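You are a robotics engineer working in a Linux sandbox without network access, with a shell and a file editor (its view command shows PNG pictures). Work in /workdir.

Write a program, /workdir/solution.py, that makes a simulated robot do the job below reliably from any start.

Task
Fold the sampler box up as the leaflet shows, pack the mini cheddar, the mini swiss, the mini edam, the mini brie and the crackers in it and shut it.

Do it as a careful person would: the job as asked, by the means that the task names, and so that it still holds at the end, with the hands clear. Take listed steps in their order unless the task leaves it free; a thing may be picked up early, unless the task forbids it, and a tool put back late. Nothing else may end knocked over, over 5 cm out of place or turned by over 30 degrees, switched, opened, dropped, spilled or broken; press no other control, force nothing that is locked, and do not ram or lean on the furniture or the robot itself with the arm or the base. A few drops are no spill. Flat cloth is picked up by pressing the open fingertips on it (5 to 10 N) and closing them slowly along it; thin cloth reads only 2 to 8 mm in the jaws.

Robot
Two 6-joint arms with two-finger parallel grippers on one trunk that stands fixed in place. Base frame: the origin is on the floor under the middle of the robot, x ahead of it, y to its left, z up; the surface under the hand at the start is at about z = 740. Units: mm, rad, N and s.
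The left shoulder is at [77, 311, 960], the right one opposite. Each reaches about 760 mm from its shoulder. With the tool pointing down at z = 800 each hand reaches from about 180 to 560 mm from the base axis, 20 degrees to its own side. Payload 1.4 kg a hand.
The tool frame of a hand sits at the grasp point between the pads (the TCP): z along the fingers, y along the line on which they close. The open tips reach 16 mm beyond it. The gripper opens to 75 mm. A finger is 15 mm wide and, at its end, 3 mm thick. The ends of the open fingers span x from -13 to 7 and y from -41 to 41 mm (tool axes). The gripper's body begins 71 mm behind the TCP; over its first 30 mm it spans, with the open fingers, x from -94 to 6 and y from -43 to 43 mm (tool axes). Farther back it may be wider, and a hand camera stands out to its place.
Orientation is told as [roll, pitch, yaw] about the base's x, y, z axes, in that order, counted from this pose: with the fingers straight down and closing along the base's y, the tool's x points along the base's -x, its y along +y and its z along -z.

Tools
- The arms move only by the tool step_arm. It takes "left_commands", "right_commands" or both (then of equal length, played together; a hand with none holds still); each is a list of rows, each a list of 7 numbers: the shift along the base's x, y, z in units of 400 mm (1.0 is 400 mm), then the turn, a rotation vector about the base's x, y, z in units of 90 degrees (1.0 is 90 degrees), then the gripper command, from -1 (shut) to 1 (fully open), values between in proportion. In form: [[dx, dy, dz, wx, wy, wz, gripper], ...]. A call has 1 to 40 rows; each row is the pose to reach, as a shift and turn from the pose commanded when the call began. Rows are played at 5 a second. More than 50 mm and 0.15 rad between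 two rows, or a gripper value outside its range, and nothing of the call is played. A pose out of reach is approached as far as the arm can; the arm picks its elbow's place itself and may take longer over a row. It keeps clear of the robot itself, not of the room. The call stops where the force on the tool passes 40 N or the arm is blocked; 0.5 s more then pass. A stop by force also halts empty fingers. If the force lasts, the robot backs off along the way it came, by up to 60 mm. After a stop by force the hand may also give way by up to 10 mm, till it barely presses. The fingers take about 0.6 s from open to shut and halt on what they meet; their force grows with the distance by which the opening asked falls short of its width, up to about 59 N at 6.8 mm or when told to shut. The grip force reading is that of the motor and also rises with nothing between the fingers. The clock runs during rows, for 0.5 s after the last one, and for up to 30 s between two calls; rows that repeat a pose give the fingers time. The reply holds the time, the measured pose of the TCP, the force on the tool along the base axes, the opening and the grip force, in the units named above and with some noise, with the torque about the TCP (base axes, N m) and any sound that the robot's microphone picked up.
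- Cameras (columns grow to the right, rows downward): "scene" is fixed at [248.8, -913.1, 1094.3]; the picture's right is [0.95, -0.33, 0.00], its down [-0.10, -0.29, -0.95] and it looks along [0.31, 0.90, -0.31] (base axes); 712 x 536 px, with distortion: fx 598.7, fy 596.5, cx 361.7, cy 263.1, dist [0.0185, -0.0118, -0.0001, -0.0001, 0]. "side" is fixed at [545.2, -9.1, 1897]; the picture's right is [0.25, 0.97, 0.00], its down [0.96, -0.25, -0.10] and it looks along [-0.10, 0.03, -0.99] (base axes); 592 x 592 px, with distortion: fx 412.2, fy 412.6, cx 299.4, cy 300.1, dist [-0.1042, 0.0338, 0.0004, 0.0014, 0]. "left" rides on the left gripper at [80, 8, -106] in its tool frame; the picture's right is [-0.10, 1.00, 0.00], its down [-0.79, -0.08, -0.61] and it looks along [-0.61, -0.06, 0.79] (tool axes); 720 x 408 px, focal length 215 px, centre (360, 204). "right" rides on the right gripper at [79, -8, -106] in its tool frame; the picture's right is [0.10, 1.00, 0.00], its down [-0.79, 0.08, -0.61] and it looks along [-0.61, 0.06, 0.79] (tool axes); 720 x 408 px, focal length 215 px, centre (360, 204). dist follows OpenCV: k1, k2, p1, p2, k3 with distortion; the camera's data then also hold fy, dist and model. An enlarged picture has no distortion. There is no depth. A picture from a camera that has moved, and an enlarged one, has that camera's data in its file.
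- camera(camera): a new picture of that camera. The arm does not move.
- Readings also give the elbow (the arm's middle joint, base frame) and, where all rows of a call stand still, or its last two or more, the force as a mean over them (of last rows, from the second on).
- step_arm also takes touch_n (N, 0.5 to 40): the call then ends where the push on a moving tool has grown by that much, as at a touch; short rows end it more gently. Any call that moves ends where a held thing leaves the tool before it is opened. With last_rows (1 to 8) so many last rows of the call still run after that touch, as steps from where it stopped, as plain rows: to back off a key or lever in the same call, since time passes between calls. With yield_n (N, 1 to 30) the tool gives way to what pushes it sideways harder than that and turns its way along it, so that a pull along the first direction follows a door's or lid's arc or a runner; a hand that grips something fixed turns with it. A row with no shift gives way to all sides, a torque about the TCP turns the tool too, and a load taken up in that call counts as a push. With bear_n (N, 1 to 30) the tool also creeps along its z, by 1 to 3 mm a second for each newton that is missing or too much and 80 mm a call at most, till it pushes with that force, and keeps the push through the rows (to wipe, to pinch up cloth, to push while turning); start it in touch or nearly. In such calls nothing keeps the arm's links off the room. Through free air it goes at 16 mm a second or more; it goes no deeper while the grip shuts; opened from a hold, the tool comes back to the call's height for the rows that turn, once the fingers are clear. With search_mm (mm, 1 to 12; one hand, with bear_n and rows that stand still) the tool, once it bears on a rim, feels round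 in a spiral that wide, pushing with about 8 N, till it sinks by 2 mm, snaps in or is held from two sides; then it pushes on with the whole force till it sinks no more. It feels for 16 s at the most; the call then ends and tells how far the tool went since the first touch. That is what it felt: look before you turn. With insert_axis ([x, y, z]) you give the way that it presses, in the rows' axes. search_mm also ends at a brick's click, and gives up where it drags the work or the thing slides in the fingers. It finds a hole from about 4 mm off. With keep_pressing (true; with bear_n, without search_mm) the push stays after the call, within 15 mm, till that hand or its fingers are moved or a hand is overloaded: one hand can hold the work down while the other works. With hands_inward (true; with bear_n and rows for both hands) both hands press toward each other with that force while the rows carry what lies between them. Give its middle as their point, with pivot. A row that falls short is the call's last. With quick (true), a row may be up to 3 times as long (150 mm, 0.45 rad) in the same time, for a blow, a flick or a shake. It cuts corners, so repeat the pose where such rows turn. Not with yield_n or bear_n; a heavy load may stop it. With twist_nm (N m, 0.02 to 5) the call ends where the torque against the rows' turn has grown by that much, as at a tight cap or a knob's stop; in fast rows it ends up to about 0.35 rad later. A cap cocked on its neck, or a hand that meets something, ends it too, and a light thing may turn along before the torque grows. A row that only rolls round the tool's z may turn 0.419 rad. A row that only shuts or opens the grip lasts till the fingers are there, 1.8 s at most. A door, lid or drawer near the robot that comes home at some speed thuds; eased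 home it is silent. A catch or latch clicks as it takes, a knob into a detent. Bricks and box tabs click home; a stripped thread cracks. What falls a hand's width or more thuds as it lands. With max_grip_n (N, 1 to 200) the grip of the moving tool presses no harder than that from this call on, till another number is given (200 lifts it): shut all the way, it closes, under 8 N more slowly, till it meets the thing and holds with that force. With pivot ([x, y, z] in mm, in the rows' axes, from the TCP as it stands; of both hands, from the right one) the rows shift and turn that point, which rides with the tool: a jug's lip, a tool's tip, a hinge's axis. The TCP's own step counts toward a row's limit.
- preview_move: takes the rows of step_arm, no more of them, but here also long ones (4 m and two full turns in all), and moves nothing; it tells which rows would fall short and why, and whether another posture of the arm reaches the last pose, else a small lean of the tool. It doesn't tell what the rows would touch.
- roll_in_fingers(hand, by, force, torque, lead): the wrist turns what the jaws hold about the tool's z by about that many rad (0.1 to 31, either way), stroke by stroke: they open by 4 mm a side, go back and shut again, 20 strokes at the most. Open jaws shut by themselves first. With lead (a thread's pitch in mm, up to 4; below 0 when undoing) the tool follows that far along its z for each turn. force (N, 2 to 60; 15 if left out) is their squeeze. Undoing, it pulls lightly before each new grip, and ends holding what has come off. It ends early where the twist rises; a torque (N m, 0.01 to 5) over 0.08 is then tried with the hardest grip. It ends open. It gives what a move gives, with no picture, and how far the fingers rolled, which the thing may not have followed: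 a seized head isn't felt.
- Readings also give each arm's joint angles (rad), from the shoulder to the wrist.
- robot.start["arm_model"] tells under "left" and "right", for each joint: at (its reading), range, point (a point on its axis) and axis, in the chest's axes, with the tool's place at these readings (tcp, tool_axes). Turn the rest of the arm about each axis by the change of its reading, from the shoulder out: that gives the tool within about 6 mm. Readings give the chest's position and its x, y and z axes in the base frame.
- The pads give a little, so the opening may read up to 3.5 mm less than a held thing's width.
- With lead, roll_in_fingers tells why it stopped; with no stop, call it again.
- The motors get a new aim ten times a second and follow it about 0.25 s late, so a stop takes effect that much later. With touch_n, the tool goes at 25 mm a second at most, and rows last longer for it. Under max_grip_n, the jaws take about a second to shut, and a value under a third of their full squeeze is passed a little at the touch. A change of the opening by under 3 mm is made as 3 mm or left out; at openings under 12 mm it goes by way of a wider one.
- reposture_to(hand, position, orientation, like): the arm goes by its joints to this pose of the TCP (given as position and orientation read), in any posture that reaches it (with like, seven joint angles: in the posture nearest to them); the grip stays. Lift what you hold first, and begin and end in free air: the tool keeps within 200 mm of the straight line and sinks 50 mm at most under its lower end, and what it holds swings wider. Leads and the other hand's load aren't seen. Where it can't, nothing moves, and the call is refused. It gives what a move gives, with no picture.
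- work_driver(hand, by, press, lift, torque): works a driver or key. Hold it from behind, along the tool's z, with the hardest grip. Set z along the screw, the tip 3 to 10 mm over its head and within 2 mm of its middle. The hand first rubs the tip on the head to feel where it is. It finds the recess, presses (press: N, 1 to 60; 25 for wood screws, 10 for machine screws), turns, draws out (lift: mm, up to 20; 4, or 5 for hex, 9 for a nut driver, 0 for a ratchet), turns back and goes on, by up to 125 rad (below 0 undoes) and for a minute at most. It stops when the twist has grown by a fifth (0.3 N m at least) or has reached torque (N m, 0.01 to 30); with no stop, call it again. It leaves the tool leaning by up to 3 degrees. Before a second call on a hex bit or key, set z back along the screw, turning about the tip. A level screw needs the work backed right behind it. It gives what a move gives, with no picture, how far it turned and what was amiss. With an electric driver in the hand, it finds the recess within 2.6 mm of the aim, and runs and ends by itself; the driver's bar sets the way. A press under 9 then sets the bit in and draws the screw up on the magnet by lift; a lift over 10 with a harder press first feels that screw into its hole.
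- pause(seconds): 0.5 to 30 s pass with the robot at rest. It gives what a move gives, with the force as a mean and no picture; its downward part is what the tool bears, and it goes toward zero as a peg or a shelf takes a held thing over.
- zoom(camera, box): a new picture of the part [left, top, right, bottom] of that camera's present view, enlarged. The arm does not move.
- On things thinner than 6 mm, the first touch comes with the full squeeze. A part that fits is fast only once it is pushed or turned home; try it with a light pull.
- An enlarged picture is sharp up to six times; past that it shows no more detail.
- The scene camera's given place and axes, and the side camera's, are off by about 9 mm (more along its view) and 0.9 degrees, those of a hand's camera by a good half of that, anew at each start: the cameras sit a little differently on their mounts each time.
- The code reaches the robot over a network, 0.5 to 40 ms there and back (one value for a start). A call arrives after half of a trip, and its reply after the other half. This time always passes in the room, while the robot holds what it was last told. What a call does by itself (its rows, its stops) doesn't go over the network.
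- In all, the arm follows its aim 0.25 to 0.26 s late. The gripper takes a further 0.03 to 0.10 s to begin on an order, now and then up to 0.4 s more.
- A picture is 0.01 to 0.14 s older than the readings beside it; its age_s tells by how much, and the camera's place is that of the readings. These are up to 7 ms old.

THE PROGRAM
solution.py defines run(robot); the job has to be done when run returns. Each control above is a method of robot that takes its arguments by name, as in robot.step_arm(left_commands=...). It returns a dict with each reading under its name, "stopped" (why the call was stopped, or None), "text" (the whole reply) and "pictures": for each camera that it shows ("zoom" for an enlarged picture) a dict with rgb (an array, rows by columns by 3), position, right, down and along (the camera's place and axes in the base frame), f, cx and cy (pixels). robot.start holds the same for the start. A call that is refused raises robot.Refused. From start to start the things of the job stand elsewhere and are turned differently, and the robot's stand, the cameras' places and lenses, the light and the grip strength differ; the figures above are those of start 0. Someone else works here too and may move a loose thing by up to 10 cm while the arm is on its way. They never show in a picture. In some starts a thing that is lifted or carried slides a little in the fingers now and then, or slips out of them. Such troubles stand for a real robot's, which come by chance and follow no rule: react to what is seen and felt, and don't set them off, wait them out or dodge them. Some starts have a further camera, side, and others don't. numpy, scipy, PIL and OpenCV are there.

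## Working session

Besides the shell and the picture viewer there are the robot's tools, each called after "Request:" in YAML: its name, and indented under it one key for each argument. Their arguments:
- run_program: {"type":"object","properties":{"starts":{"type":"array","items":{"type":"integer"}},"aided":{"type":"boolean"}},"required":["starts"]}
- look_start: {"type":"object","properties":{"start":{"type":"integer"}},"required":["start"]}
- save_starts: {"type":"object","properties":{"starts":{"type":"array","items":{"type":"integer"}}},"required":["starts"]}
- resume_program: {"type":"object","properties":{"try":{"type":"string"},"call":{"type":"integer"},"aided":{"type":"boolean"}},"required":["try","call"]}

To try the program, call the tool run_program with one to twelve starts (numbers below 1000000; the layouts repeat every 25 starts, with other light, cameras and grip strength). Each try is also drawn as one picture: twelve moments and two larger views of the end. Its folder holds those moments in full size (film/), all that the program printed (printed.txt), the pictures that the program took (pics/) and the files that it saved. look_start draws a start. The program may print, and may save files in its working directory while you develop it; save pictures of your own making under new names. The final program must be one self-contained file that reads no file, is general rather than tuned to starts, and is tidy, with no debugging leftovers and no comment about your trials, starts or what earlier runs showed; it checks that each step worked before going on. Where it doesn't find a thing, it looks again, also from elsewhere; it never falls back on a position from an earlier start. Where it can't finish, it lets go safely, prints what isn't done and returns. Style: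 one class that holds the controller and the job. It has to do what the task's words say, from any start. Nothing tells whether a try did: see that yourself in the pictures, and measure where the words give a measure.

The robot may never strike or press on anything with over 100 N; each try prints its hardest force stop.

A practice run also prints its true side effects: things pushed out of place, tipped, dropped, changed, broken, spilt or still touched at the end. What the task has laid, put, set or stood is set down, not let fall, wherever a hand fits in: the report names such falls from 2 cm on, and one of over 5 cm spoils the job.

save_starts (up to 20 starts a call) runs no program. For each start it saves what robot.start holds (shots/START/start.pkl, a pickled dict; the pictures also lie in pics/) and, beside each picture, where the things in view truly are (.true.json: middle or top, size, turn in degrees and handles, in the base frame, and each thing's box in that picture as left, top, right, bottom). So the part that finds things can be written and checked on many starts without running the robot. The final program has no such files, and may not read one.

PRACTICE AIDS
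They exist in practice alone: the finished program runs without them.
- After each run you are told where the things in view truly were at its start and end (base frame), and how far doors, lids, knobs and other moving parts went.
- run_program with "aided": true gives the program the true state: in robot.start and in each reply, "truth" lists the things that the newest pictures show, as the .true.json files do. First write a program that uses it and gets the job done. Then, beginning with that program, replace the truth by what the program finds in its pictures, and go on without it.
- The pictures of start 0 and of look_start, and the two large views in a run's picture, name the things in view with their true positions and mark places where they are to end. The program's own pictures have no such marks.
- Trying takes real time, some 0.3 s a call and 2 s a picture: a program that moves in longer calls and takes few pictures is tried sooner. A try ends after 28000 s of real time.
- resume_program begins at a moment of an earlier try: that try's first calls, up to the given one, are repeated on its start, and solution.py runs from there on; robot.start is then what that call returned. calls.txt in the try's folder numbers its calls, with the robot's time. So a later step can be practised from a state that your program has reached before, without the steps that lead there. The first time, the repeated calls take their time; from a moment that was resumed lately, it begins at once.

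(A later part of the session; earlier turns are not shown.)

```bash
cd /workdir; cat src/rig.py src/planner.py
```

```text
from vision import *


class Rig:
    def __init__(self, robot):
        self.robot, self.reply = robot, robot.start
        chest, models = np.array(robot.start["chest position"]), robot.start["arm_model"]
        self.nominal, self.arms = ({h: arm_from(models[h], chest) for h in HANDS} for _ in range(2))
        self.command = {h: self.read_joints(h) for h in HANDS}
        self.opening = {h: self.gap(h) for h in HANDS}
        self.pushes, self.trim, self.leads = ({h: np.zeros(6) for h in HANDS} for _ in range(3))
        self.bands = dict.fromkeys(HANDS, BAND)
        self.cameras, self.mounts = robot.start["pictures"], {}
        for name, picture in self.cameras.items():
            R, t = camera_of(picture)
            p, tool = self.read_pose(name) if name in HANDS else (np.zeros(3), np.eye(3))
            self.mounts[name] = (tool.T @ R, tool.T @ (t - p))
        self.fixed = [name for name in self.cameras if name not in HANDS]
        self.place, self.angles = None, dict.fromkeys(CREASES, 0.0)
        self.table, self.furniture, self.items = None, [], {}
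        self.carrying, self.working = None, HANDS[0]
        self.tries, self.whim, self.chance = {}, 0.0, np.random.default_rng(0)

    # ---- readings

    def read_pose(self, h):
        return np.array(self.reply[h + "_position"]), Rotation.from_euler("xyz", self.reply[h + "_orientation"]).as_matrix() @ DOWN

    def read_joints(self, h):
        """The read joint angles, refined by the read tool pose."""
        (p, R), q = self.read_pose(h), np.array(self.reply[h + "_joint angles"])[JOINTS]
        here, axes_here, points, axes = forward(self.nominal[h], q)
        J = np.vstack([np.cross(axes, here - points).T, 130 * axes.T])
        return q + np.linalg.solve(J.T @ J + 150 ** 2 * np.eye(6), J.T @ np.r_[p - here, 130 * turn_of(R @ axes_here.T)])

    def joints(self, h):
        """The true joint angles: the read ones with their offsets, flex and play."""
        q = self.read_joints(h)
        lag = self.command[h] - q
        load = GAIN * (lag - np.clip(lag, -1.5 * BAND, 1.5 * BAND))
        return q + self.arms[h].offset + FLEX_PER_NM * (gravity_torque(self.arms[h], q) - load) - PLAY * np.tanh(2 * lag / BAND)

    def pose(self, h):
        return forward(self.arms[h], self.joints(h))[:2]

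    def gap(self, h):
        return self.reply[h + "_finger_gap"]

    def miss(self, h, k):
        p, R = self.pose(h)
        return p + R @ k.offset - k.tip

    def camera_pose(self, name):
        (p, tool), (R, t) = self.pose(name) if name in HANDS else (np.zeros(3), np.eye(3)), self.mounts[name]
        return tool @ R, p + tool @ t

    def look(self, name, points=None, margin=12):
        """A picture and its camera's pose; with points, an enlarged one that frames them."""
        pose = self.camera_pose(name)
        if points is None:
            return self.call("camera", camera=name)["pictures"][name], pose
        size = np.array(self.cameras[name]["rgb"].shape[1::-1], float)
        uv = project(self.cameras[name], pose, np.asarray(points))
        low, high = np.clip(uv.min(0) - margin, 0, size), np.clip(uv.max(0) + margin, 0, size)
        half = size * np.clip(((high - low) / size).max(), 1 / 6, 1) / 2
        centre = np.clip((low + high) / 2, half, size - half)
        return self.call("zoom", camera=name, box=[int(v) for v in np.r_[centre - half, centre + half]])["pictures"]["zoom"], pose

    # ---- control

    def call(self, name, **arguments):
        try:
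            reply = getattr(self.robot, name)(**arguments)
        except self.robot.Refused as refusal:
            raise Setback(str(refusal)) from refusal
        if "left_position" in reply:
            self.reply = reply
        return reply

    def commands_for(self, h, path, pushes=None):
        """Joint commands that lead the true joints along path against friction and give the pushes."""
        arm, here = self.arms[h], self.joints(h)
        weight = gravity_torque(arm, path)
        leads = []
        for q in path:
            moving = np.abs(q - here) > rad(0.08)
            self.leads[h] = np.where(moving, np.sign(q - here), 0.7 * self.leads[h])
            here = np.where(moving, q, here)
            leads.append(self.leads[h])
        commands = (path - arm.offset - FLEX_PER_NM * weight + self.trim[h]
                    + np.array(leads) * (self.bands[h] + BAND_PER_NM * np.abs(weight) + PLAY)
                    + (0 if pushes is None else push_offsets(arm, path, pushes)))
        commands[:-1] += HURRY * np.diff(path, axis=0)
        return np.clip(commands, arm.range[:, 0] + 0.01, arm.range[:, 1] - 0.01)

    def learn(self, h, before, most=7.0, unloaded=False):
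        """Take from the last move what the joints need beyond their friction, up to a force of most (N)."""
        arm, q = self.arms[h], self.read_joints(h)
        band = self.bands[h] + BAND_PER_NM * np.abs(gravity_torque(arm, q))
        stretch = 1 + GAIN * FLEX_PER_NM
        drive = self.command[h] - q - (push_offsets(arm, q, self.pushes[h]) + self.trim[h]) / stretch
        way = np.sign(self.leads[h]) * ((q - before) * self.leads[h] > rad(0.15))
        surplus = np.where(way != 0, drive - way * band, drive - np.clip(drive, -band, band))
        if unloaded:
            self.bands[h] = np.clip(self.bands[h] + 0.15 * way * surplus, 0.5 * BAND, 2 * BAND)
        p, _, points, axes = forward(arm, q)
        limit = most * norm(np.cross(axes, p - points)) / 1000 / GAIN + rad(0.5)
        self.trim[h] = np.clip(self.trim[h] + 0.75 * stretch * surplus, -limit, limit)

    def play(self, plans, hold=0, **options):
        """Play {hand: (joint commands, openings)} in step, with hold more rows at the end."""
        count = max(len(q) for q, _ in plans.values())
        todo = {h: np.c_[q, np.broadcast_to(gaps, len(q))][np.minimum(np.arange(count + hold), len(q) - 1)]
                for h, (q, gaps) in plans.items()}
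        for _ in range(30):
            todo, arguments = self.split_rows(todo), {}
            for h, rows in todo.items():
                (p0, R0), (p, R) = (forward(self.nominal[h], q)[:2] for q in (self.command[h], rows[:40, :6]))
                arguments[h + "_commands"] = np.c_[(p - p0) / 400, running_turns(R @ R0.T) / (np.pi / 2),
                                                   np.clip(rows[:40, 6] / 37.5 - 1, -1, 1)].tolist()
            if "short" in self.call("preview_move", **arguments)["text"]:
                raise Setback("the arm has no room for its move")
            stopped, played = self.call("step_arm", **arguments, **options)["stopped"], len(p)
            if stopped:
                played = min(int(re.search(r"row (\d+)|$", stopped).group(1) or played), played) - 1
            for h, rows in todo.items():
                self.command[h], self.opening[h] = rows[max(played - 1, 0), :6], rows[max(played - 1, 0), 6]
                todo[h] = rows[played:]
            if stopped:
                # A stop cancels the lead of both hands. Card that slips from the fingers is no reason to give up.
                wanted, self.command = self.command, {h: self.read_joints(h) for h in HANDS}
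                if self.carrying or "left the tool" not in stopped:
                    self.pushes, self.trim = ({h: np.zeros(6) for h in HANDS} for _ in range(2))
                    raise Setback(stopped)
                for h in set(HANDS) - set(todo):
                    self.play({h: (wanted[h][None], self.opening[h])}, 1)
            if not any(map(len, todo.values())):
                return
        raise Setback("the arm keeps stopping")

    def split_rows(self, todo):
        table = {h: np.vstack([np.r_[self.command[h], self.opening[h]], rows]) for h, rows in todo.items()}
        parts = 1
        for h, rows in table.items():
            p, R = forward(self.arms[h], rows[:, :6])[:2]
            turns = norm(turn_of(R[1:] @ R[:-1].transpose(0, 2, 1)))
            parts = np.maximum(parts, np.ceil(np.maximum(norm(np.diff(p, axis=0)) / 45, turns / 0.14)))
        times = np.concatenate([i + np.arange(1, n + 1) / n for i, n in enumerate(parts)])
        return {h: np.array([np.interp(times, np.arange(len(rows)), c) for c in rows.T]).T for h, rows in table.items()}

    def joint_line(self, h, start, goal):
        p, R = forward(self.arms[h], np.linspace(start, goal, 9))[:2]
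        span = max(norm(np.diff(p, axis=0)).max() / 32, norm(turn_of(R[1:] @ R[:-1].transpose(0, 2, 1))).max() / 0.125)
        return np.linspace(start, goal, int(8 * span) + 2)[1:]

    def path_for(self, h, keys):
        """Joint angles, pushes and openings that lead from the present pose through the keys."""
        (p, R), gap, push = self.pose(h), self.opening[h], self.pushes[h]
        rows = []
        for k in keys:
            start, spin = p + R @ k.offset, turn_of(k.R @ R.T)
            count = int(max(1, norm(k.tip - start) / k.step, norm(spin) / 0.1, norm((k.push - push)[:3]) / 7) + 0.7)
            for u in np.arange(1, count + 1) / count:
                axes = turn(spin * u) @ R
                rows.append((start + (k.tip - start) * u - axes @ k.offset, axes, gap + (k.opening - gap) * u, push + (k.push - push) * u))
            p, R, gap, push = k.tip - k.R @ k.offset, k.R, k.opening, k.push
        p, R, gaps, pushes = map(np.array, zip(*rows))
        return inverse(self.arms[h], p, R)[0], pushes, gaps

    def follow(self, strokes, hold=0, every=0, unloaded=False, most=7.0, patience=0, **options):
        """Lead hands through their keys; with every, correct the lead after each so many rows and wait for a late hand."""
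        paths = {h: self.path_for(h, keys) for h, keys in strokes.items()}
        count = max(len(path[0]) for path in paths.values())
        for rows in np.array_split(np.arange(count), -(-count // every) if every else 1):
            for _ in range(1 + patience):
                plans, aims, before = {}, {}, {h: self.read_joints(h) for h in paths}
                for h, path in paths.items():
                    q, pushes, gaps = (part[np.minimum(rows, len(part) - 1)] for part in path)
                    plans[h], self.pushes[h] = (self.commands_for(h, q, pushes), gaps), pushes[-1]
                    aims[h] = forward(self.arms[h], q[-1])[0]
                self.play(plans, hold * (rows[-1] == count - 1), **options)
                for h in paths if every else ():
                    self.learn(h, before[h], most, unloaded)
                late = max(norm(self.pose(h)[0] - aims[h]) for h in paths)
                if late < 4.5:
                    break
                rows = rows[-1:]
            if patience and late > 18:
                raise Setback("the hand is held off its way")

    def settle(self, h, k, tolerance=1.0, tries=4, unloaded=True, most=7.0):
        """Take out what friction has left of the way to a key."""
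        for _ in range(tries):
            if norm(self.miss(h, k)) < tolerance:
                break
            self.follow({h: [k]}, 1, 8, unloaded, most)
from rig import *


class Planner(Rig):
    # ---- planning

    def frames(self, **angles):
        return panel_frames(self.place, {**self.angles, **angles})

    def spot(self, name, x, y, z=0.0, **angles):
        R, t = self.frames(**angles)[name]
        return t + apply(R, vec(x, y, z))

    def outward(self, name):
        """The way out from a panel's crease when it lies flat."""
        return frame_at(self.place)[0] @ PANELS[name].out

    def obstacles(self, but=None, margin=1.0):
        return self.furniture + [block for name, place in self.items.items() if name not in (but, self.carrying)
                                 for block in item_blocks(name, place, margin)]

    def options(self, h, family, choices, touched=(), pressed=(), blocks=None, keep=40, leeway=7):
        """The best strokes of a family, over all combinations of its choices ({name: {value: cost}}).

        The fingertips may meet the touched panels, and the whole hand the pressed ones."""
        index = np.indices([len(values) for values in choices.values()]).reshape(len(choices), -1)
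        if not index.size:
            return []
        picks = {name: np.reshape(list(values), (len(values), -1))[i].astype(float) for (name, values), i in zip(choices.items(), index)}
        costs = sum(np.array(list(values.values()))[i] for values, i in zip(choices.values(), index))
        costs = costs + self.whim * self.chance.uniform(0, 1, len(costs))
        keys, arm = family(**picks), self.arms[h]

        def gathered(name, *shape):
            return np.stack([np.broadcast_to(getattr(k, name), (len(costs), *shape)) for k in keys], 1)

        R, gap = gathered("R", 3, 3), gathered("gap", 1)
        p = gathered("tip", 3) - apply(R, gathered("offset", 3))
        q, room = inverse(arm, p, R)
        sent = q + push_offsets(arm, q, gathered("push", 6))
        smooth = np.abs(np.diff(q, axis=1)).max((1, 2)) < 1
        margin = np.where(smooth, np.minimum(room, joint_room(arm, sent) + 0.05).min(1) / 0.12, -1)
        live = np.flatnonzero(margin > 0)
        live = live[np.argsort(costs[live] - merit(margin[live]))][:6 * keep]
        if not len(live):
            return []
        room = chest_room(arm_balls(arm, sent[live])).min(1) * 4 / 22
        blocks = self.obstacles() if blocks is None else blocks
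        for i, k in enumerate(keys):
            centres, radii = hand_balls(p[live, i], R[live, i], gap[live, i])
            room = np.minimum(room, (centres[..., 2] - radii - TABLE)[:, ~IS_TIP].min(1))
            low, high = centres.min(0) - radii[:, None] - 10, centres.max(0) + radii[:, None] + 10
            panels = [(panel_block(name, frame), name in touched)
                      for name, frame in self.frames(**key_row(k, live).angles).items() if name not in pressed]
            for block, touch in panels + [(block, False) for block in blocks]:
                middle, size = np.atleast_2d(block[1]), np.abs(block[0]) @ block[2]
                near = ((low < (middle + size).max(0)) & (high > (middle - size).min(0))).all(1) & ~(IS_TIP & touch)
                if near.any():
                    room = np.minimum(room, block_room(block, centres[:, near], radii[near]).min(1) + leeway * touch)
        margin[live] = np.minimum(margin[live], room / 4)
        return [SimpleNamespace(hand=h, keys=[key_row(k, i) for k in keys], q=q[i], sent=sent[i], margin=margin[i], cost=costs[i],
                                pick={name: values[i].squeeze()[()] for name, values in picks.items()})
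                for i in live[np.argsort(costs[live] - merit(margin[live]))][:keep] if margin[i] > 0]

    def swept(self, keys):
        """Blocks that fill the room which the panels pass through during a stroke."""
        last, blocks = self.frames(), []
        for k in keys:
            for name, frame in self.frames(**k.angles).items():
                if np.abs(frame[0] - last[name][0]).max() > 0.15:
                    R, middle, half = panel_block(name, frame)
                    blocks.append((R, middle, half + 4))
                    last[name] = frame
        return blocks

    def best_pair(self, movers, holders, cost=None, during=slice(None)):
        """The stroke and the other hand's hold that go best together."""
        best = plan_of()
        if not movers or not holders:
            return best
        held = [arm_balls(self.arms[holders[0].hand], np.array([getattr(o, name)[-1] for o in holders])) for name in ("q", "sent")]
        for mover in movers:
            margin = np.minimum(mover.margin, [o.margin for o in holders])
            costs = mover.cost + np.array([o.cost + (cost(mover, o) if cost else 0) for o in holders])
            live = np.flatnonzero(merit(margin) - costs > best.score)
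            if len(live):
                for q, (centres, radii), spare in zip((mover.q[during], mover.sent[during]), held, (0, 25)):
                    some = q[np.linspace(0, len(q) - 1, 5).astype(int)]
                    room = apart(arm_balls(self.arms[mover.hand], some), (centres[live, None], radii)).min(1)
                    margin[live] = np.minimum(margin[live], (room - spare) / 22)
                i = live[(merit(margin) - costs)[live].argmax()]
                best = best_plan([best, plan_of([mover, holders[i]], margin[i], costs[i])])
        return best

    def transit_room(self, h, q, gap):
        """Free room of postures (..., 6) from the table, the box, other things, the chest and the other arm."""
        arm, other = self.arms[h], OTHER[h]
        links, (p, R) = arm_balls(arm, q), forward(arm, q)[:2]
        centres, radii = hand_balls(p, R, gap)
        centres, radii = np.concatenate([centres, links[0][..., 3:13, :]], -2), np.r_[radii, links[1][3:13] - 12]
        if self.carrying:
            centres, radii = np.concatenate([centres, (p + 5 * R[..., 2])[..., None, :]], -2), np.r_[radii, 38]
        room = np.minimum((centres[..., 2] - radii).min(-1) - TABLE - 10, chest_room(links) + 8)
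        for posture, spare in ((self.joints(other), 0), (self.command[other] + self.arms[other].offset, 25)):
            room = np.minimum(room, apart(links, arm_balls(self.arms[other], posture)) - spare)
        for block in self.obstacles() + [panel_block(name, frame) for name, frame in self.frames().items()]:
            low = (centres[..., 2] - radii).min(-1) < block[1][2] + np.abs(block[0][2]) @ block[2] + 25
            room[low] = np.minimum(room[low], block_room(block, centres[low], radii).min(-1))
        return room

    def way_to(self, h, goal, gap):
        """Joint angles that lead to a posture through free air, round about where the straight way is too tight."""
        start, limits = self.joints(h), self.arms[h].range
        u = np.linspace(0, 1, 12)[:, None]
        ends = self.transit_room(h, np.array([start, goal]), gap)
        need = np.minimum(25, np.minimum(ends[0] - 3 + np.linspace(0, 120, 24), ends[1] - 3 + np.linspace(120, 0, 24)))
        best = (-np.inf, None)
        for scatter in (0, 0.15, 0.3, 0.5, 0.8):
            count = 40 if scatter else 1
            drift = self.chance.normal(0, scatter, (count, 6)) + scatter * np.array([0, -0.8, 0.5, 0, 0, 0])
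            vias = np.clip(start + self.chance.uniform(0.2, 0.8, (count, 1)) * (goal - start) + drift, limits[:, 0] + 0.1, limits[:, 1] - 0.1)
            ways = np.concatenate([start + u * (vias[:, None] - start), vias[:, None] + u * (goal - vias[:, None])], 1)
            score = np.minimum((self.transit_room(h, ways, gap) - need).min(1), 0) - norm(drift)
            best = max(best, (score.max(), vias[score.argmax()]), key=lambda b: b[0])
            if best[0] > -2.5:
                break
        self.tightest = best[0]
        return np.vstack([self.joint_line(h, start, best[1]), self.joint_line(h, best[1], goal)])

    def travel(self, h, goal, gap=None, hold=0):
        gap = self.opening[h] if gap is None else gap
        path = self.way_to(h, goal, max(gap, self.opening[h]))
        self.pushes[h], self.trim[h] = np.zeros(6), np.zeros(6)
        self.play({h: (self.commands_for(h, path), gap)}, hold)
        if hold:
            self.learn(h, self.read_joints(h) - (goal - path[-min(len(path), 4)]), unloaded=True)

    def parked(self, h):
        """A posture beside the work, from which the hand's camera sees it."""
        side = np.sign(self.arms[h].points[0][1])
        return inverse(self.arms[h], vec(270, 430 * side, TABLE + 250), hand_axes(ACROSS, skew=-55 * side))[0]

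    def stand_by(self, *hands):
        for h in hands or HANDS:
            if np.abs(self.joints(h) - self.parked(h)).max() > 0.08:
                self.travel(h, self.parked(h), hold=1)

    def withdraw(self, h, *shifts, gap=None):
        """Take the push off a hand and move it straight by the shifts."""
        p, R = self.pose(h)
        self.trim[h] = np.zeros(6)
        here = key(p + R[:, 2] * TIP, R, self.opening[h], step=14)
        opened = changed(here, opening=here.gap if gap is None else gap)
        self.follow({h: [here]}, 1)
        self.follow({h: [opened] * (1 if gap is None else 3) + [raised(opened, 0, shift) for shift in np.cumsum(shifts, 0)]})
```

```bash
cd /workdir; sed -n 1,230p src/strokes.py
```

```text
from planner import *

# Panels that begin flat on the table: their length, and the stretch of their crease where the fingers fit.
FLAT_FOLDS = {"side": (53.3, (-80, 80)), "wing": (45.0, (220, 312)), "flap": (44.5, (-65, 65)), "inner": (51.3, (-22, 22))}
CREASE_MOMENT = 265.0
LIFT_TOP = 48.0
CREASED = 105.0
# Rolling the front wall: its angle, the inner wall's angle to it, the finger's reach along that, its push inward and down.
ROLLING = [(0, 0, 30, 0, 0), (48, 78, 30, 3, 2), (60, 92, 30, 3, 3), (72, 100, 30, 4, 4), (84, 105, 30, 4, 5), (90, 112, 31, 4, 6),
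           (90, 125, 33, 3, 7), (90, 140, 36, 3, 7), (90, 152, 39, 3, 6), (90, 165, 41, 3, 5)]
FLIPS, PITCHES = spread((1, -1)), (-15, 0, 15, 30)
GRIPS = {(flip, pitch): 0.015 * abs(pitch) for flip in FLIPS for pitch in (-30, -15, 0, 15, 28, 38, 47)}


class Strokes(Planner):
    # ---- strokes on the box

    def crease(self, name, along=0.0):
        """A point on a crease, the way out along the unfolded panel and the way that the panel folds."""
        panel = PANELS[name]
        R, t = self.frames()[panel.parent]
        return t + apply(R, panel.point + np.abs(panel.axis) * along), R @ panel.out, R[:, 2]

    def edge_key(self, name, edge, angles, R, gap, touch, force, depth, clear=0.0, step=6.0, slope=0.0):
        """The finger, reaching depth past a point on a panel's edge, pushes on its outer face."""
        axes, origin = self.frames(**angles)[name]
        normal, radial = axes[..., 2], axes @ PANELS[name].out
        across, corner = np.cross(radial, normal), origin + apply(axes, edge - UP * CARD / 2)
        down = apply(turn(across * rad(-slope)), unit(R[..., 2] - across * dot(R[..., 2], across)))
        by_tip = dot(down, normal) > 0
        down, facing = np.where(by_tip, -radial, down), np.where(by_tip, normal, np.cross(down, across))
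        slant = np.maximum(np.arccos(np.clip(dot(facing, normal), -1, 1)) - rad(25), 0)
        return key(corner + depth * down - clear * facing, R, gap, force * (normal - np.tan(slant) * radial), step, touch, angles)

    def pin_options(self, h, panel, spots, blocks, force=24.0):
        """The open fingers hold a panel down on the table."""
        def family(spot, heading, pitch):
            R, point = hand_axes(AHEAD, pitch=pitch, skew=heading), self.spot(panel, spot[:, :1], spot[:, 1:], 2.5)
            on = key(point, R, 65, touch=(low_corner(pitch), 0))
            return [raised(on, 65), raised(on, 6), raised(on, -1, step=4), key(point, R, 65, -force * UP, touch=(low_corner(pitch), 0))]

        spots = {spot: cost for spot, cost in spots.items() if self.spot(panel, *spot)[0] > self.table[0][0] + 40}
        choices = {"spot": spots, "heading": spread(range(0, 360, 24)), "pitch": spread(PITCHES, 0.008)}
        return self.options(h, family, choices, ("base", "lid", "back", "front", "top"), blocks=self.obstacles() + blocks, keep=200)

    def pinned(self, strokes, panel, spots, cost=None):
        """The best stroke of either hand, with the other hand holding a panel down."""
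        plans = []
        for h in HANDS:
            options = strokes(h)
            plans.append(self.best_pair(options, options and self.pin_options(OTHER[h], panel, spots, self.swept(options[0].keys)), cost))
        return best_plan(plans)

    def lift_options(self, h, name):
        """One fingertip holds the card down by a crease, the other nips the panel's edge and lifts it, twice."""
        length, stretch = FLAT_FOLDS[name.strip("+-")]
        (_, out, up), inside, wide = self.crease(name), 12.0, length + 22

        def reach(angle):
            outward, upward = inside + length * cos(angle) + 0.5 * sin(angle), length * sin(angle) - 0.5 * cos(angle) - 2.5
            return outward * out + upward * up, np.degrees(np.arctan2(upward, outward))

        def family(along, flip, pitch):
            inner = self.crease(name, along)[0] - inside * out + 2.5 * up

            def pose(angle, lift, force, outer_force, gap=None, since=0, **more):
                span, slope = reach(angle)
                R = hand_axes(out, reach(since)[1] - reach(0)[1] - slope, pitch, flip)
                return key(inner + lift * up, R, gap or norm(span), -(force + outer_force) * up, touch=(low_corner(pitch), -flip),
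                           angles={name: angle}, couple=np.cross(span, -outer_force * up), **more)

            def nip(since, angles):
                return ([pose(0, 0, 22, 5, wide), pose(0, 0, 22, 5, opening=0)]
                        + [pose(a, 0, 28, -ramp(a, since, since + 15) * CREASE_MOMENT / length, since=since, opening=0) for a in angles]
                        + [pose(angles[-1] / 2, 0, 15, 0, since=since, opening=0), pose(angles[-1] / 2, 0, 4, 0, wide, since)])

            return ([pose(0, 65, 0, 0, wide), pose(0, 6, 0, 0, wide, step=10), pose(0, -2, 0, 0, wide, step=3)]
                    + nip(0, (1.5, 3, 5, 7, 9, 12, 15, 18, 22)) + nip(6, np.r_[8, 10, 13, 17, np.linspace(22, LIFT_TOP, 5)])
                    + [pose(LIFT_TOP / 2, 65, 0, 0, wide, 6, step=18)])

        def cost(along):
            """The inner finger needs the table under it, and the outer one must not catch on the table's edge."""
            hinge, edge = self.crease(name, along)[0][0], self.table[0][0]
            caught = hinge + (length + 18) * out[0] < edge < hinge + length * out[0] + 6
            return 0.001 * abs(along) + 2.5 * caught + 5 * (hinge - inside * out[0] < edge + 8)

        choices = {"along": {along: cost(along) for along in np.linspace(*stretch, 5)}, "flip": FLIPS, "pitch": spread(PITCHES, 0.03)}
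        return self.options(h, family, choices, (name, PANELS[name].parent, "front"))

    def plan_lift(self, name):
        return best_alone(stroke for h in HANDS for stroke in self.lift_options(h, name))

    def fold_options(self, h, name, top):
        """A pad under a lifted edge pushes the panel over to top degrees and eases it back."""
        length, stretch = FLAT_FOLDS[name.strip("+-")]
        panel, start, out = PANELS[name], self.angles[name], self.outward(name)

        def need(angle):
            ears_on_floor = 0.45 * max(angle - 131, 0) * (name in SIDES)
            return ramp(angle, start, start + 12) * CREASE_MOMENT / (length - 10 * (angle > 60)) + ears_on_floor

        def family(along, flip, skew, lean, pitch):
            edge = panel.point + np.abs(panel.axis) * along + length * panel.out
            depth = np.clip((length * sin(start) - 2) / cos(lean), 4, 10)

            def pose(angle, force, **more):
                R = hand_axes(out, lean + (np.clip(lean, 0, 12) - lean) * ramp(angle, 60, 130), pitch, flip, skew)
                return self.edge_key(name, edge, {name: angle}, R, 75 - 33 * ramp(angle, 45, 90), (low_corner(pitch), flip), force,
                                     depth + (10 - depth) * ramp(angle + lean, 75, 100), **more)

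            near = raised(pose(start, 0, clear=9), 9 * sin(lean), out * (2 + depth * sin(np.maximum(lean, 0))), 10)
            away = pose(rest_angle(top) - 3, 0, clear=10, step=10)
            angles = np.maximum.accumulate([start + 6, start + 14, 40, 55, 70, *np.linspace(90, top, 6)])
            return ([raised(near, 65), near, pose(start, 0, step=4)] + [pose(angle, need(angle)) for angle in angles]
                    + [pose(0.85 * top, 3, step=10), pose(0.7 * top, 1.5, step=10), away, raised(away, 45)])

        choices = {"along": spread(np.linspace(*stretch, 5), 0.001), "flip": FLIPS, "skew": spread((-15, 0, 15), 0.06),
                   "lean": spread((-5, 5, 15, 28), 0.03, 28), "pitch": spread(PITCHES, 0.012)}
        return self.options(h, family, choices, (name,))

    def plan_fold(self, name, top):
        panel = PANELS[name]
        middle, along = ACROSS * 251 * (panel.parent == "lid"), np.abs(panel.axis)
        spots = {tuple((middle + a * panel.out + b * along)[:2]): 0.002 * (10 - a) for a in (-55, -20, 10) for b in (-70, -35, 0, 35, 70)}
        return self.pinned(lambda h: self.fold_options(h, name, top), panel.parent, spots,
                           lambda stroke, pin: 0.5 * ((stroke.pick["along"] - along[:2] @ pin.pick["spot"]) / 90) ** 2)

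    def ear_options(self, h, name, top):
        """One finger sweeps an ear inward; the other, outside the wall, pinches it on to top degrees."""
        side = PANELS[name].parent
        sx, sy, out = PANELS[side].out[0], PANELS[name].out[1], self.outward(side)
        rest, first = self.angles[side], self.angles[name]

        def family(lean, pitch, flip, skew):
            R = hand_axes(out, lean, pitch, flip, skew)
            corner = np.where(dot(R[..., 0], self.outward(name)) < 0, 5, np.minimum(0.4 * pitch - 18, -5))

            def pose(angle, wall, clear, force=0.0, step=6.0):
                angles = {name: angle, side: wall}
                point = self.spot(name, sx * (120 + 9 * ramp(angle, 10, 80)), sy * (148 - 16 * ramp(angle, 25, 95)), -CARD / 2 - clear, **angles)
                return key(point, R, 20 + 38 * ramp(angle, 0, 90), force * self.frames(**angles)[name][0][:, 2], step, (corner, -flip), angles)

            def pinch(angle, gap, **more):
                angles = {name: angle, side: 90 - lean}
                point = self.spot(side, sx * 129, sy * (98.2 - 34 * abs(cos(angle))), -CARD / 2, **angles)
                return key(point, R, gap, touch=(corner, flip), angles=angles, **more)

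            near, away = pose(first, rest, 24, step=9), raised(pinch(120, 75), 0, 20 * out)
            sweep = np.maximum((first / 2 + 5, 15, 30, 45, 60, 80, 100, 120), first)
            return ([raised(near, 50), near, pose(first, rest, 9)]
                    + [pose(angle, min(rest + 3, 88), np.interp(angle, [0, 90, 120], [9, 4, 0]), 1.2, 7) for angle in sweep]
                    + [pinch(125, 36), pinch(top, 2 * CARD + 34 * sin(top), opening=0), pinch(120, 40), away, raised(away, 50)])

        choices = {"lean": spread((-10, 0, 10, 20), 0.02, 15), "pitch": spread(PITCHES, 0.015), "flip": FLIPS, "skew": spread((-15, 0, 15), 0.04)}
        return self.options(h, family, choices, (name, side), leeway=9)

    def plan_ear(self, name, top):
        spots = {(x, PANELS[name].out[1] * y): 0.4 * ((y - 120) / 90) ** 2 for x in (-50, 0, 50) for y in (-20, 20, 60, 115)}
        return self.pinned(lambda h: self.ear_options(h, name, top), "base", spots)

    def raise_options(self, h):
        """The back of the shut fingers, under the inner wall's lifted edge, pushes the front wall up."""
        out, start = self.outward("front"), self.angles
        depth = np.clip(self.spot("inner", 0, -212.6, -CARD / 2)[2] - TABLE - 5, 3, 10)

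        def family(along, flip, lean, pitch):
            def pose(front, bend, force, clear=0, step=10):
                angles = {"front": max(front, start["front"]), "top": start["top"] + bend, "inner": start["inner"] + bend}
                return self.edge_key("inner", vec(along, -214, 0), angles, hand_axes(out, lean, pitch, flip), 0, (low_corner(pitch), -flip),
                                     force, depth + (21 - depth) * ramp(front, 5, 40), clear + 3, step, slope=-17)

            near, away = pose(0, 0, 0, clear=9), pose(32, 5, 0, clear=14)
            return ([raised(near, 65), near, pose(0, 0, 0, step=4)]
                    + [pose(front, min(front / 2, 7), 3 * ramp(front, 0, 10), step=8) for front in (5, 12, 25, 40, 60, 82)]
                    + [pose(55, 7, 0), away, raised(away, 45, 30 * out)])

        choices = {"along": spread((-50, -15, 15, 50), 0.004), "flip": FLIPS, "lean": spread((28, 35), 0.03, 35), "pitch": spread(PITCHES, 0.02)}
        return self.options(h, family, choices, pressed=ROLLED)

    def crease_options(self, h):
        """The pads clamp the inner wall together with the narrow top, so that the top's own crease has to give."""
        out, start = self.outward("front"), self.angles
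        first = 90 - sum(start[name] for name in ROLLED)

        def family(along, flip, pitch):
            def pose(front, lean, gap, back=0.0, force=0.0, **more):
                R, angles = hand_axes(out, lean, pitch, flip), {"front": front, "top": 90 - lean - front, "inner": 0}
                axes, origin = self.frames(front=front)["front"]
                return key(origin + apply(axes, vec(along, -154.7, 0)) + back * (cos(lean) * UP + sin(lean) * out), R, gap, -force * axes[:, 2],
                           touch=(low_corner(pitch) / 2, 0), angles=angles, couple=force * 50 * np.cross(out, UP), **more)

            front, rest = start["front"], 90 - 28 - rest_angle(CREASED)
            bends = [pose(front + u * (20 - front), first + u * (70 - CREASED - first), CARD, force=6 * (u > 0), opening=0) for u in np.linspace(0, 1, 6)]
            return ([pose(front, first, 44, 90), pose(front, first, 44, 25, step=12), pose(front, first, 24), *bends, pose(28, rest, CARD, opening=0),
                     pose(28, rest, 40, 6), pose(28, rest, 40, 85, step=15)])

        choices = {"along": spread((-40, -15, 15, 40), 0.002), "flip": FLIPS, "pitch": spread((-15, 0, 15), 0.04)}
        return self.options(h, family, choices, pressed=ROLLED)

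    def roll_options(self, h):
        """One fingertip rolls the inner wall over while the other stands the front wall up; both then pinch the tabs home."""
        out, start = self.outward("front"), self.angles

        def family(along, flip, lean, pitch):
            def pose(front, over, reach, inward=0.0, down=0.0, clear=0.0, **more):
                front, over = max(front, start["front"]), max(over, start["top"] + start["inner"])
                angles = {"front": front, "top": min(0.7 * over, 80), "inner": over - min(0.7 * over, 80)}
                point = self.spot("inner", along, -161.3 - reach, -CARD / 2 - clear - 3 * max(cos(front + over - 60), 0), **angles)
                span = self.spot("front", along, -140, -CARD / 2 - clear, **angles) - point
                tilt = np.clip(np.degrees(np.arctan2(-span[..., 2:], dot(span, out))), 0, lean)
                gap = np.maximum(dot(span, out) / cos(tilt), -span[..., 2:] / np.maximum(sin(tilt), 0.01))
                return key(point, hand_axes(out, tilt, pitch, flip), np.minimum(gap, 72), -inward * out - down * UP,
                           touch=(low_corner(pitch), -flip), angles=angles, **more)

            def astride(height, gap=3 * CARD, force=0.0, **more):
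                return key(self.spot("base", along, -98.3, height), hand_axes(out, 0, pitch, flip), gap, -force * UP,
                           touch=(low_corner(pitch), 0), angles=dict.fromkeys(ROLLED, 90), **more)

            near = pose(0, 0, 30, clear=12, step=10)
            return ([raised(near, 50, 30 * out), near] + [pose(*row) for row in ROLLING]
                    + [astride(height, force=force, opening=0) for height, force in ((16, 4), (12, 22), (14, 0))]
                    + [astride(16, 36), astride(80, 36, step=15)])

        choices = {"along": spread((-50, -25, 0, 25, 50), 0.002), "flip": FLIPS, "lean": spread((28, 35), 0.03, 35), "pitch": spread(PITCHES, 0.02)}
        return self.options(h, family, choices, pressed=(*ROLLED, *EARS[:2]))

    def plan_front(self, strokes):
        spots = {(x, y): 0.004 * y for x in (-55, -25, 0, 25, 55) for y in (20, 40, 60)}
        return self.pinned(strokes, "base", spots, lambda stroke, pin: 0.5 * ((stroke.pick["along"] - pin.pick["spot"][0]) / 60) ** 2)
```

```bash
cd /workdir; sed -n 231,400p src/strokes.py
```

```text
    def prop_options(self, h, wing):
        """A light grip on a wing bends the back wall up, with the lid; the wing turns between the pads."""
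        out, hinge = self.outward(wing), frame_at(self.place)[0][:, 0]

        def family(flip, pitch, along):
            def pose(back, gap=3, **more):
                angles = {"back": back, "lid": min(back / 2, 8)}
                R = turn(hinge * rad(pitch * back / 60)) @ hand_axes(out, 90 - self.angles[wing], 0, flip)
                return key(self.spot(wing, PANELS[wing].out[0] * 117, along, **angles) + R[..., 2] * 4, R, gap, angles=angles, step=14, **more)

            first = max(self.angles["back"], 0)
            near, rest = pose(first, 36), pose(12, 36)
            return ([raised(near, 80), raised(near, 35), near] + [pose(max(back, first), opening=0) for back in (0, 10, 25, 42, 60, 35, 12)]
                    + [rest, raised(rest, 50)])

        return self.options(h, family, {"flip": FLIPS, "pitch": spread((0, 15, 30), 0.005), "along": spread((240, 270, 300), 0.002, 300)}, pressed=WINGS)

    def plan_prop(self):
        spots = {(x, y): -0.002 * y for x in (-50, 0, 50) for y in (-55, -30, 0)}
        return self.pinned(lambda h: [stroke for wing in WINGS for stroke in self.prop_options(h, wing)], "base", spots)

    def swing_options(self, h, top, release):
        """A pad under the lid's end swings the back wall upright and the lid on to top degrees."""
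        out, back, lid = self.outward("back"), self.angles["back"], self.angles["lid"]

        def family(along, flip, skew, lean, pitch):
            R = hand_axes(out, lean, pitch, flip, skew)

            def pose(back, lid, clear=0.0):
                return self.edge_key("lid", vec(along, 349, 0), {"back": back, "lid": lid}, R, 75, (low_corner(pitch), flip), 0,
                                     15 + 10 * ramp(back, 15, 40), clear, 14)

            near, away = pose(back, lid, 15), pose(34, rest_angle(top) - 3, 25)
            return ([raised(near, 50, 40 * out), near] + [pose(back + u * (91 - back), lid + u * 12) for u in np.linspace(0, 1, 6)]
                    + [pose(91, angle) for angle in np.linspace(lid + 12, top, 7)[1:]]
                    + release * [pose(70, (top + rest_angle(top)) / 2), away, raised(away, 30, 20 * out)])

        choices = {"along": spread((-62, -30, 0, 30, 62), 0.002), "flip": FLIPS, "skew": spread((-20, 0, 20), 0.02),
                   "lean": spread((35, 45, 55), 0.01, 45), "pitch": spread((-20, 0, 20, 40), 0.01)}
        return self.options(h, family, choices, ("lid", "flap"))

    def plan_swing(self):
        spots = {(x, y): -0.002 * y for x in (-50, 0, 50) for y in (-70, -50)}
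        return self.pinned(lambda h: self.swing_options(h, 13, True), "base", spots)

    def tuck_options(self, h):
        """One fingertip takes over the half-shut lid, the other folds the flap in; the first then presses the lid home."""
        out, rest = self.outward("front"), self.angles["flap"]

        def family(along, flip, pitch, slant):
            def on_lid(lid, flap, behind, slant, clear=0.0, force=0.0, step=6.0):
                angles = {"back": 90, "lid": lid, "flap": flap}
                return key(self.spot("lid", along, 347.5 - behind, -CARD / 2 - clear, **angles), hand_axes(out, slant + lid - 90, pitch, flip),
                           75, -force * UP, step, (low_corner(pitch), -flip), angles)

            def on_flap(lid, flap, reach, force, clear):
                angles = {"back": 90, "lid": lid, "flap": flap}
                gap = np.minimum((reach * sin(flap) + CARD / 2 + clear) / sin(slant), 75)
                return key(self.spot("flap", along, 347.5 + reach, -CARD / 2, **angles), hand_axes(out, slant + lid - 90, pitch, flip), gap,
                           force * self.frames(**angles)["flap"][0][:, 2], 5, (low_corner(pitch), flip), angles)

            near, home = on_lid(58, rest, 20, 60, 12), on_lid(91, 90, 40, 18, force=7)
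            return [raised(near, 45, 15 * out), near, on_lid(62, rest, 20, 56, step=4),
                    on_flap(63, rest, 36, 0, 0), on_flap(64, (rest + 110) / 2, 33, 3, 2), on_flap(66, 110, 30, 4.5, 4),
                    on_flap(73, 110, 30, 4.5, 4), on_flap(79, 106, 28, 4, 2),
                    on_lid(80, 97, 40, 18), on_lid(86, 95, 40, 18, force=3), home, pushing(home, 0), raised(pushing(home, 0), 55)]

        choices = {"along": spread((-50, -25, 0, 25, 50), 0.003), "flip": FLIPS, "slant": spread((36, 45), 0.02, 36),
                   "pitch": spread((-30, *PITCHES), 0.01)}
        return self.options(h, family, choices, ("lid", "flap"), ROLLED)

    def brace_options(self, h, wall, along):
        """The shut fingers stand against the upright front or back wall."""
        out, angles = self.outward(wall), {"back": 90, "lid": 60}
        point = self.spot(wall, along, PANELS[wall].out[1] * 141, -CARD / 2 - 3, **angles)

        def family(tilt, spin, skew):
            R = hand_axes(out, tilt, skew=skew) @ turn(UP * rad(spin))
            near = key(point + 14 * out, R, 0, step=12, angles=angles)
            return [raised(near, 55, 35 * out), near] + [key(point, R, 0, -force * out, 4, angles=angles) for force in (0, 7)]

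        choices = {"tilt": spread((28, 38, 48, 58), 0.01, 38), "spin": spread(range(0, 360, 45)), "skew": spread((-25, 0, 25), 0.01)}
        return self.options(h, family, choices, (wall, "lid"), (*SIDES, *EARS, "top", "inner"))

    def plan_shut(self):
        rear = "right" if self.outward("back")[1] < 0 else "left"
        takeover = self.best_pair(self.tuck_options(OTHER[rear]), self.swing_options(rear, 58, False), during=slice(3))
        if not takeover.strokes:
            return takeover
        tuck, swing = takeover.strokes
        pairs = [self.best_pair([stroke], self.brace_options(OTHER[stroke.hand], wall, stroke.pick["along"]))
                 for stroke, wall in ((swing, "front"), (tuck, "back"))]
        return changed(min(takeover, *pairs, key=lambda pair: pair.score), strokes=[*pairs[0].strokes, *pairs[1].strokes])

    def shift_options(self, h, wall, places):
        """The fingers take an upright wall and slide the box through places."""
        panel, thickness = PANELS[wall], 9 if wall == "front" else CARD

        def family(along, flip, pitch):
            def astride(place, gap, **more):
                there = self.supposing(place=place)
                R, t = there.frames()[wall]
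                point = t + apply(R, panel.point + np.abs(panel.axis) * along + 33 * panel.out + UP * (thickness - CARD) / 2)
                return key(point, hand_axes(there.outward(wall), 90 - self.angles[wall], pitch, flip), gap, **more)

            first, last = astride(places[0], 40, step=12), astride(places[-1], 40)
            return ([raised(first, 60), raised(first, 30), first] + [astride(place, thickness, opening=0, step=10) for place in places]
                    + [last, raised(last, 60)])

        choices = {"along": spread((-40, 0, 40), 0.005, 0 if wall == "front" else 40), "flip": FLIPS, "pitch": spread(PITCHES, 0.01)}
        return self.options(h, family, choices, pressed=PANELS)

    def standing_walls(self):
        return ["front"] if self.latched() else [side for side in SIDES if self.angles[side] > 65]

    def latched(self):
        return abs(self.angles["front"] - 90) < 7 and self.angles["top"] + self.angles["inner"] > 168

    def plan_shift(self, places):
        return best_alone(stroke for h in HANDS for wall in self.standing_walls() for stroke in self.shift_options(h, wall, places))

    def supposing(self, **fields):
        """A copy of the present knowledge with something changed, to plan with."""
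        other = copy(self)
        vars(other).update(fields)
        return other

    # ---- strokes on the goods

    def grasp_options(self, h, name, places, grips=GRIPS, packed=False, keep=40):
        """The open hand comes down on an item at one of the places; in the box it has less room to spare."""
        item, (floor, height, spare, margin) = ITEMS[name], (CARD, 85, 8, -3) if packed else (0, 60, 24, 1)

        def family(place, grip):
            (axes, origin), flip, pitch = frame_at(place), grip[:, :1], grip[:, 1:]
            R, corner = hand_axes(axes[..., 1], 0, pitch, flip), low_corner(pitch)
            point = origin + axes[..., 0] * item.grip + UP * (floor + 5) + R[..., 0] * (corner + 2) + R[..., 2] * LEVEL * 7 / cos(pitch)
            down = key(point, R, item.width + spare, step=10, touch=(corner, 0))
            return [raised(down, height), raised(down, 28, step=14), down]

        return self.options(h, family, {"place": places, "grip": grips}, ("base",), blocks=self.obstacles(name, margin), keep=keep)

    def graspable(self, h, name, places, grips=GRIPS):
        return {tuple(o.pick["place"]) for o in self.grasp_options(h, name, places, grips, keep=1000) if o.margin > 1}

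    def plan_move(self, name, places, packed=False):
        """The best grasp and set-down, by either hand, that bring an item to one of the places ({place: cost})."""
        plans = []
        for h in HANDS:
            picks = {tuple(o.pick["grip"]): o for o in self.grasp_options(h, name, {tuple(self.items[name]): 0})}
            for put in self.grasp_options(h, name, places, {grip: o.cost - merit(min(o.margin, 1)) for grip, o in picks.items()}, packed):
                pick = picks[tuple(put.pick["grip"])]
                plans.append(plan_of([pick, put], min(pick.margin, put.margin), pick.cost + places[tuple(put.pick["place"])]))
        return best_plan(plans)

    def fetch_options(self, h, name, goals):
        """The fingertips on an item's top slide it to one of the goals ({place: cost})."""
        axes, origin = frame_at(self.items[name])
        top = origin + axes[:, 0] * ITEMS[name].grip + UP * ITEM_HEIGHT
        inward = unit((self.arms[h].points[0] - top) * LEVEL)

        def family(goal, tilt, spin):
            R, way = hand_axes(inward, tilt) @ turn(UP * rad(spin)), frame_at(goal)[1] - origin
            near, last = key(top + 10 * UP, R, 0, step=12), key(top + way, R, 0)
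            slide = [key(top + way * u, R, 0, 2 * (u > 0) * unit(way) - 4 * UP, 9) for u in np.linspace(0, 1, 4)]
            return [raised(near, 45, 15 * inward), near, key(top, R, 0, step=4), *slide, last, raised(last, 50)]

        choices = {"goal": goals, "tilt": spread((0, 12, 25, 35, 45, 55, 62, 69), 0.02, 12), "spin": spread(range(0, 360, 45))}
        return self.options(h, family, choices, blocks=self.obstacles(name))
```

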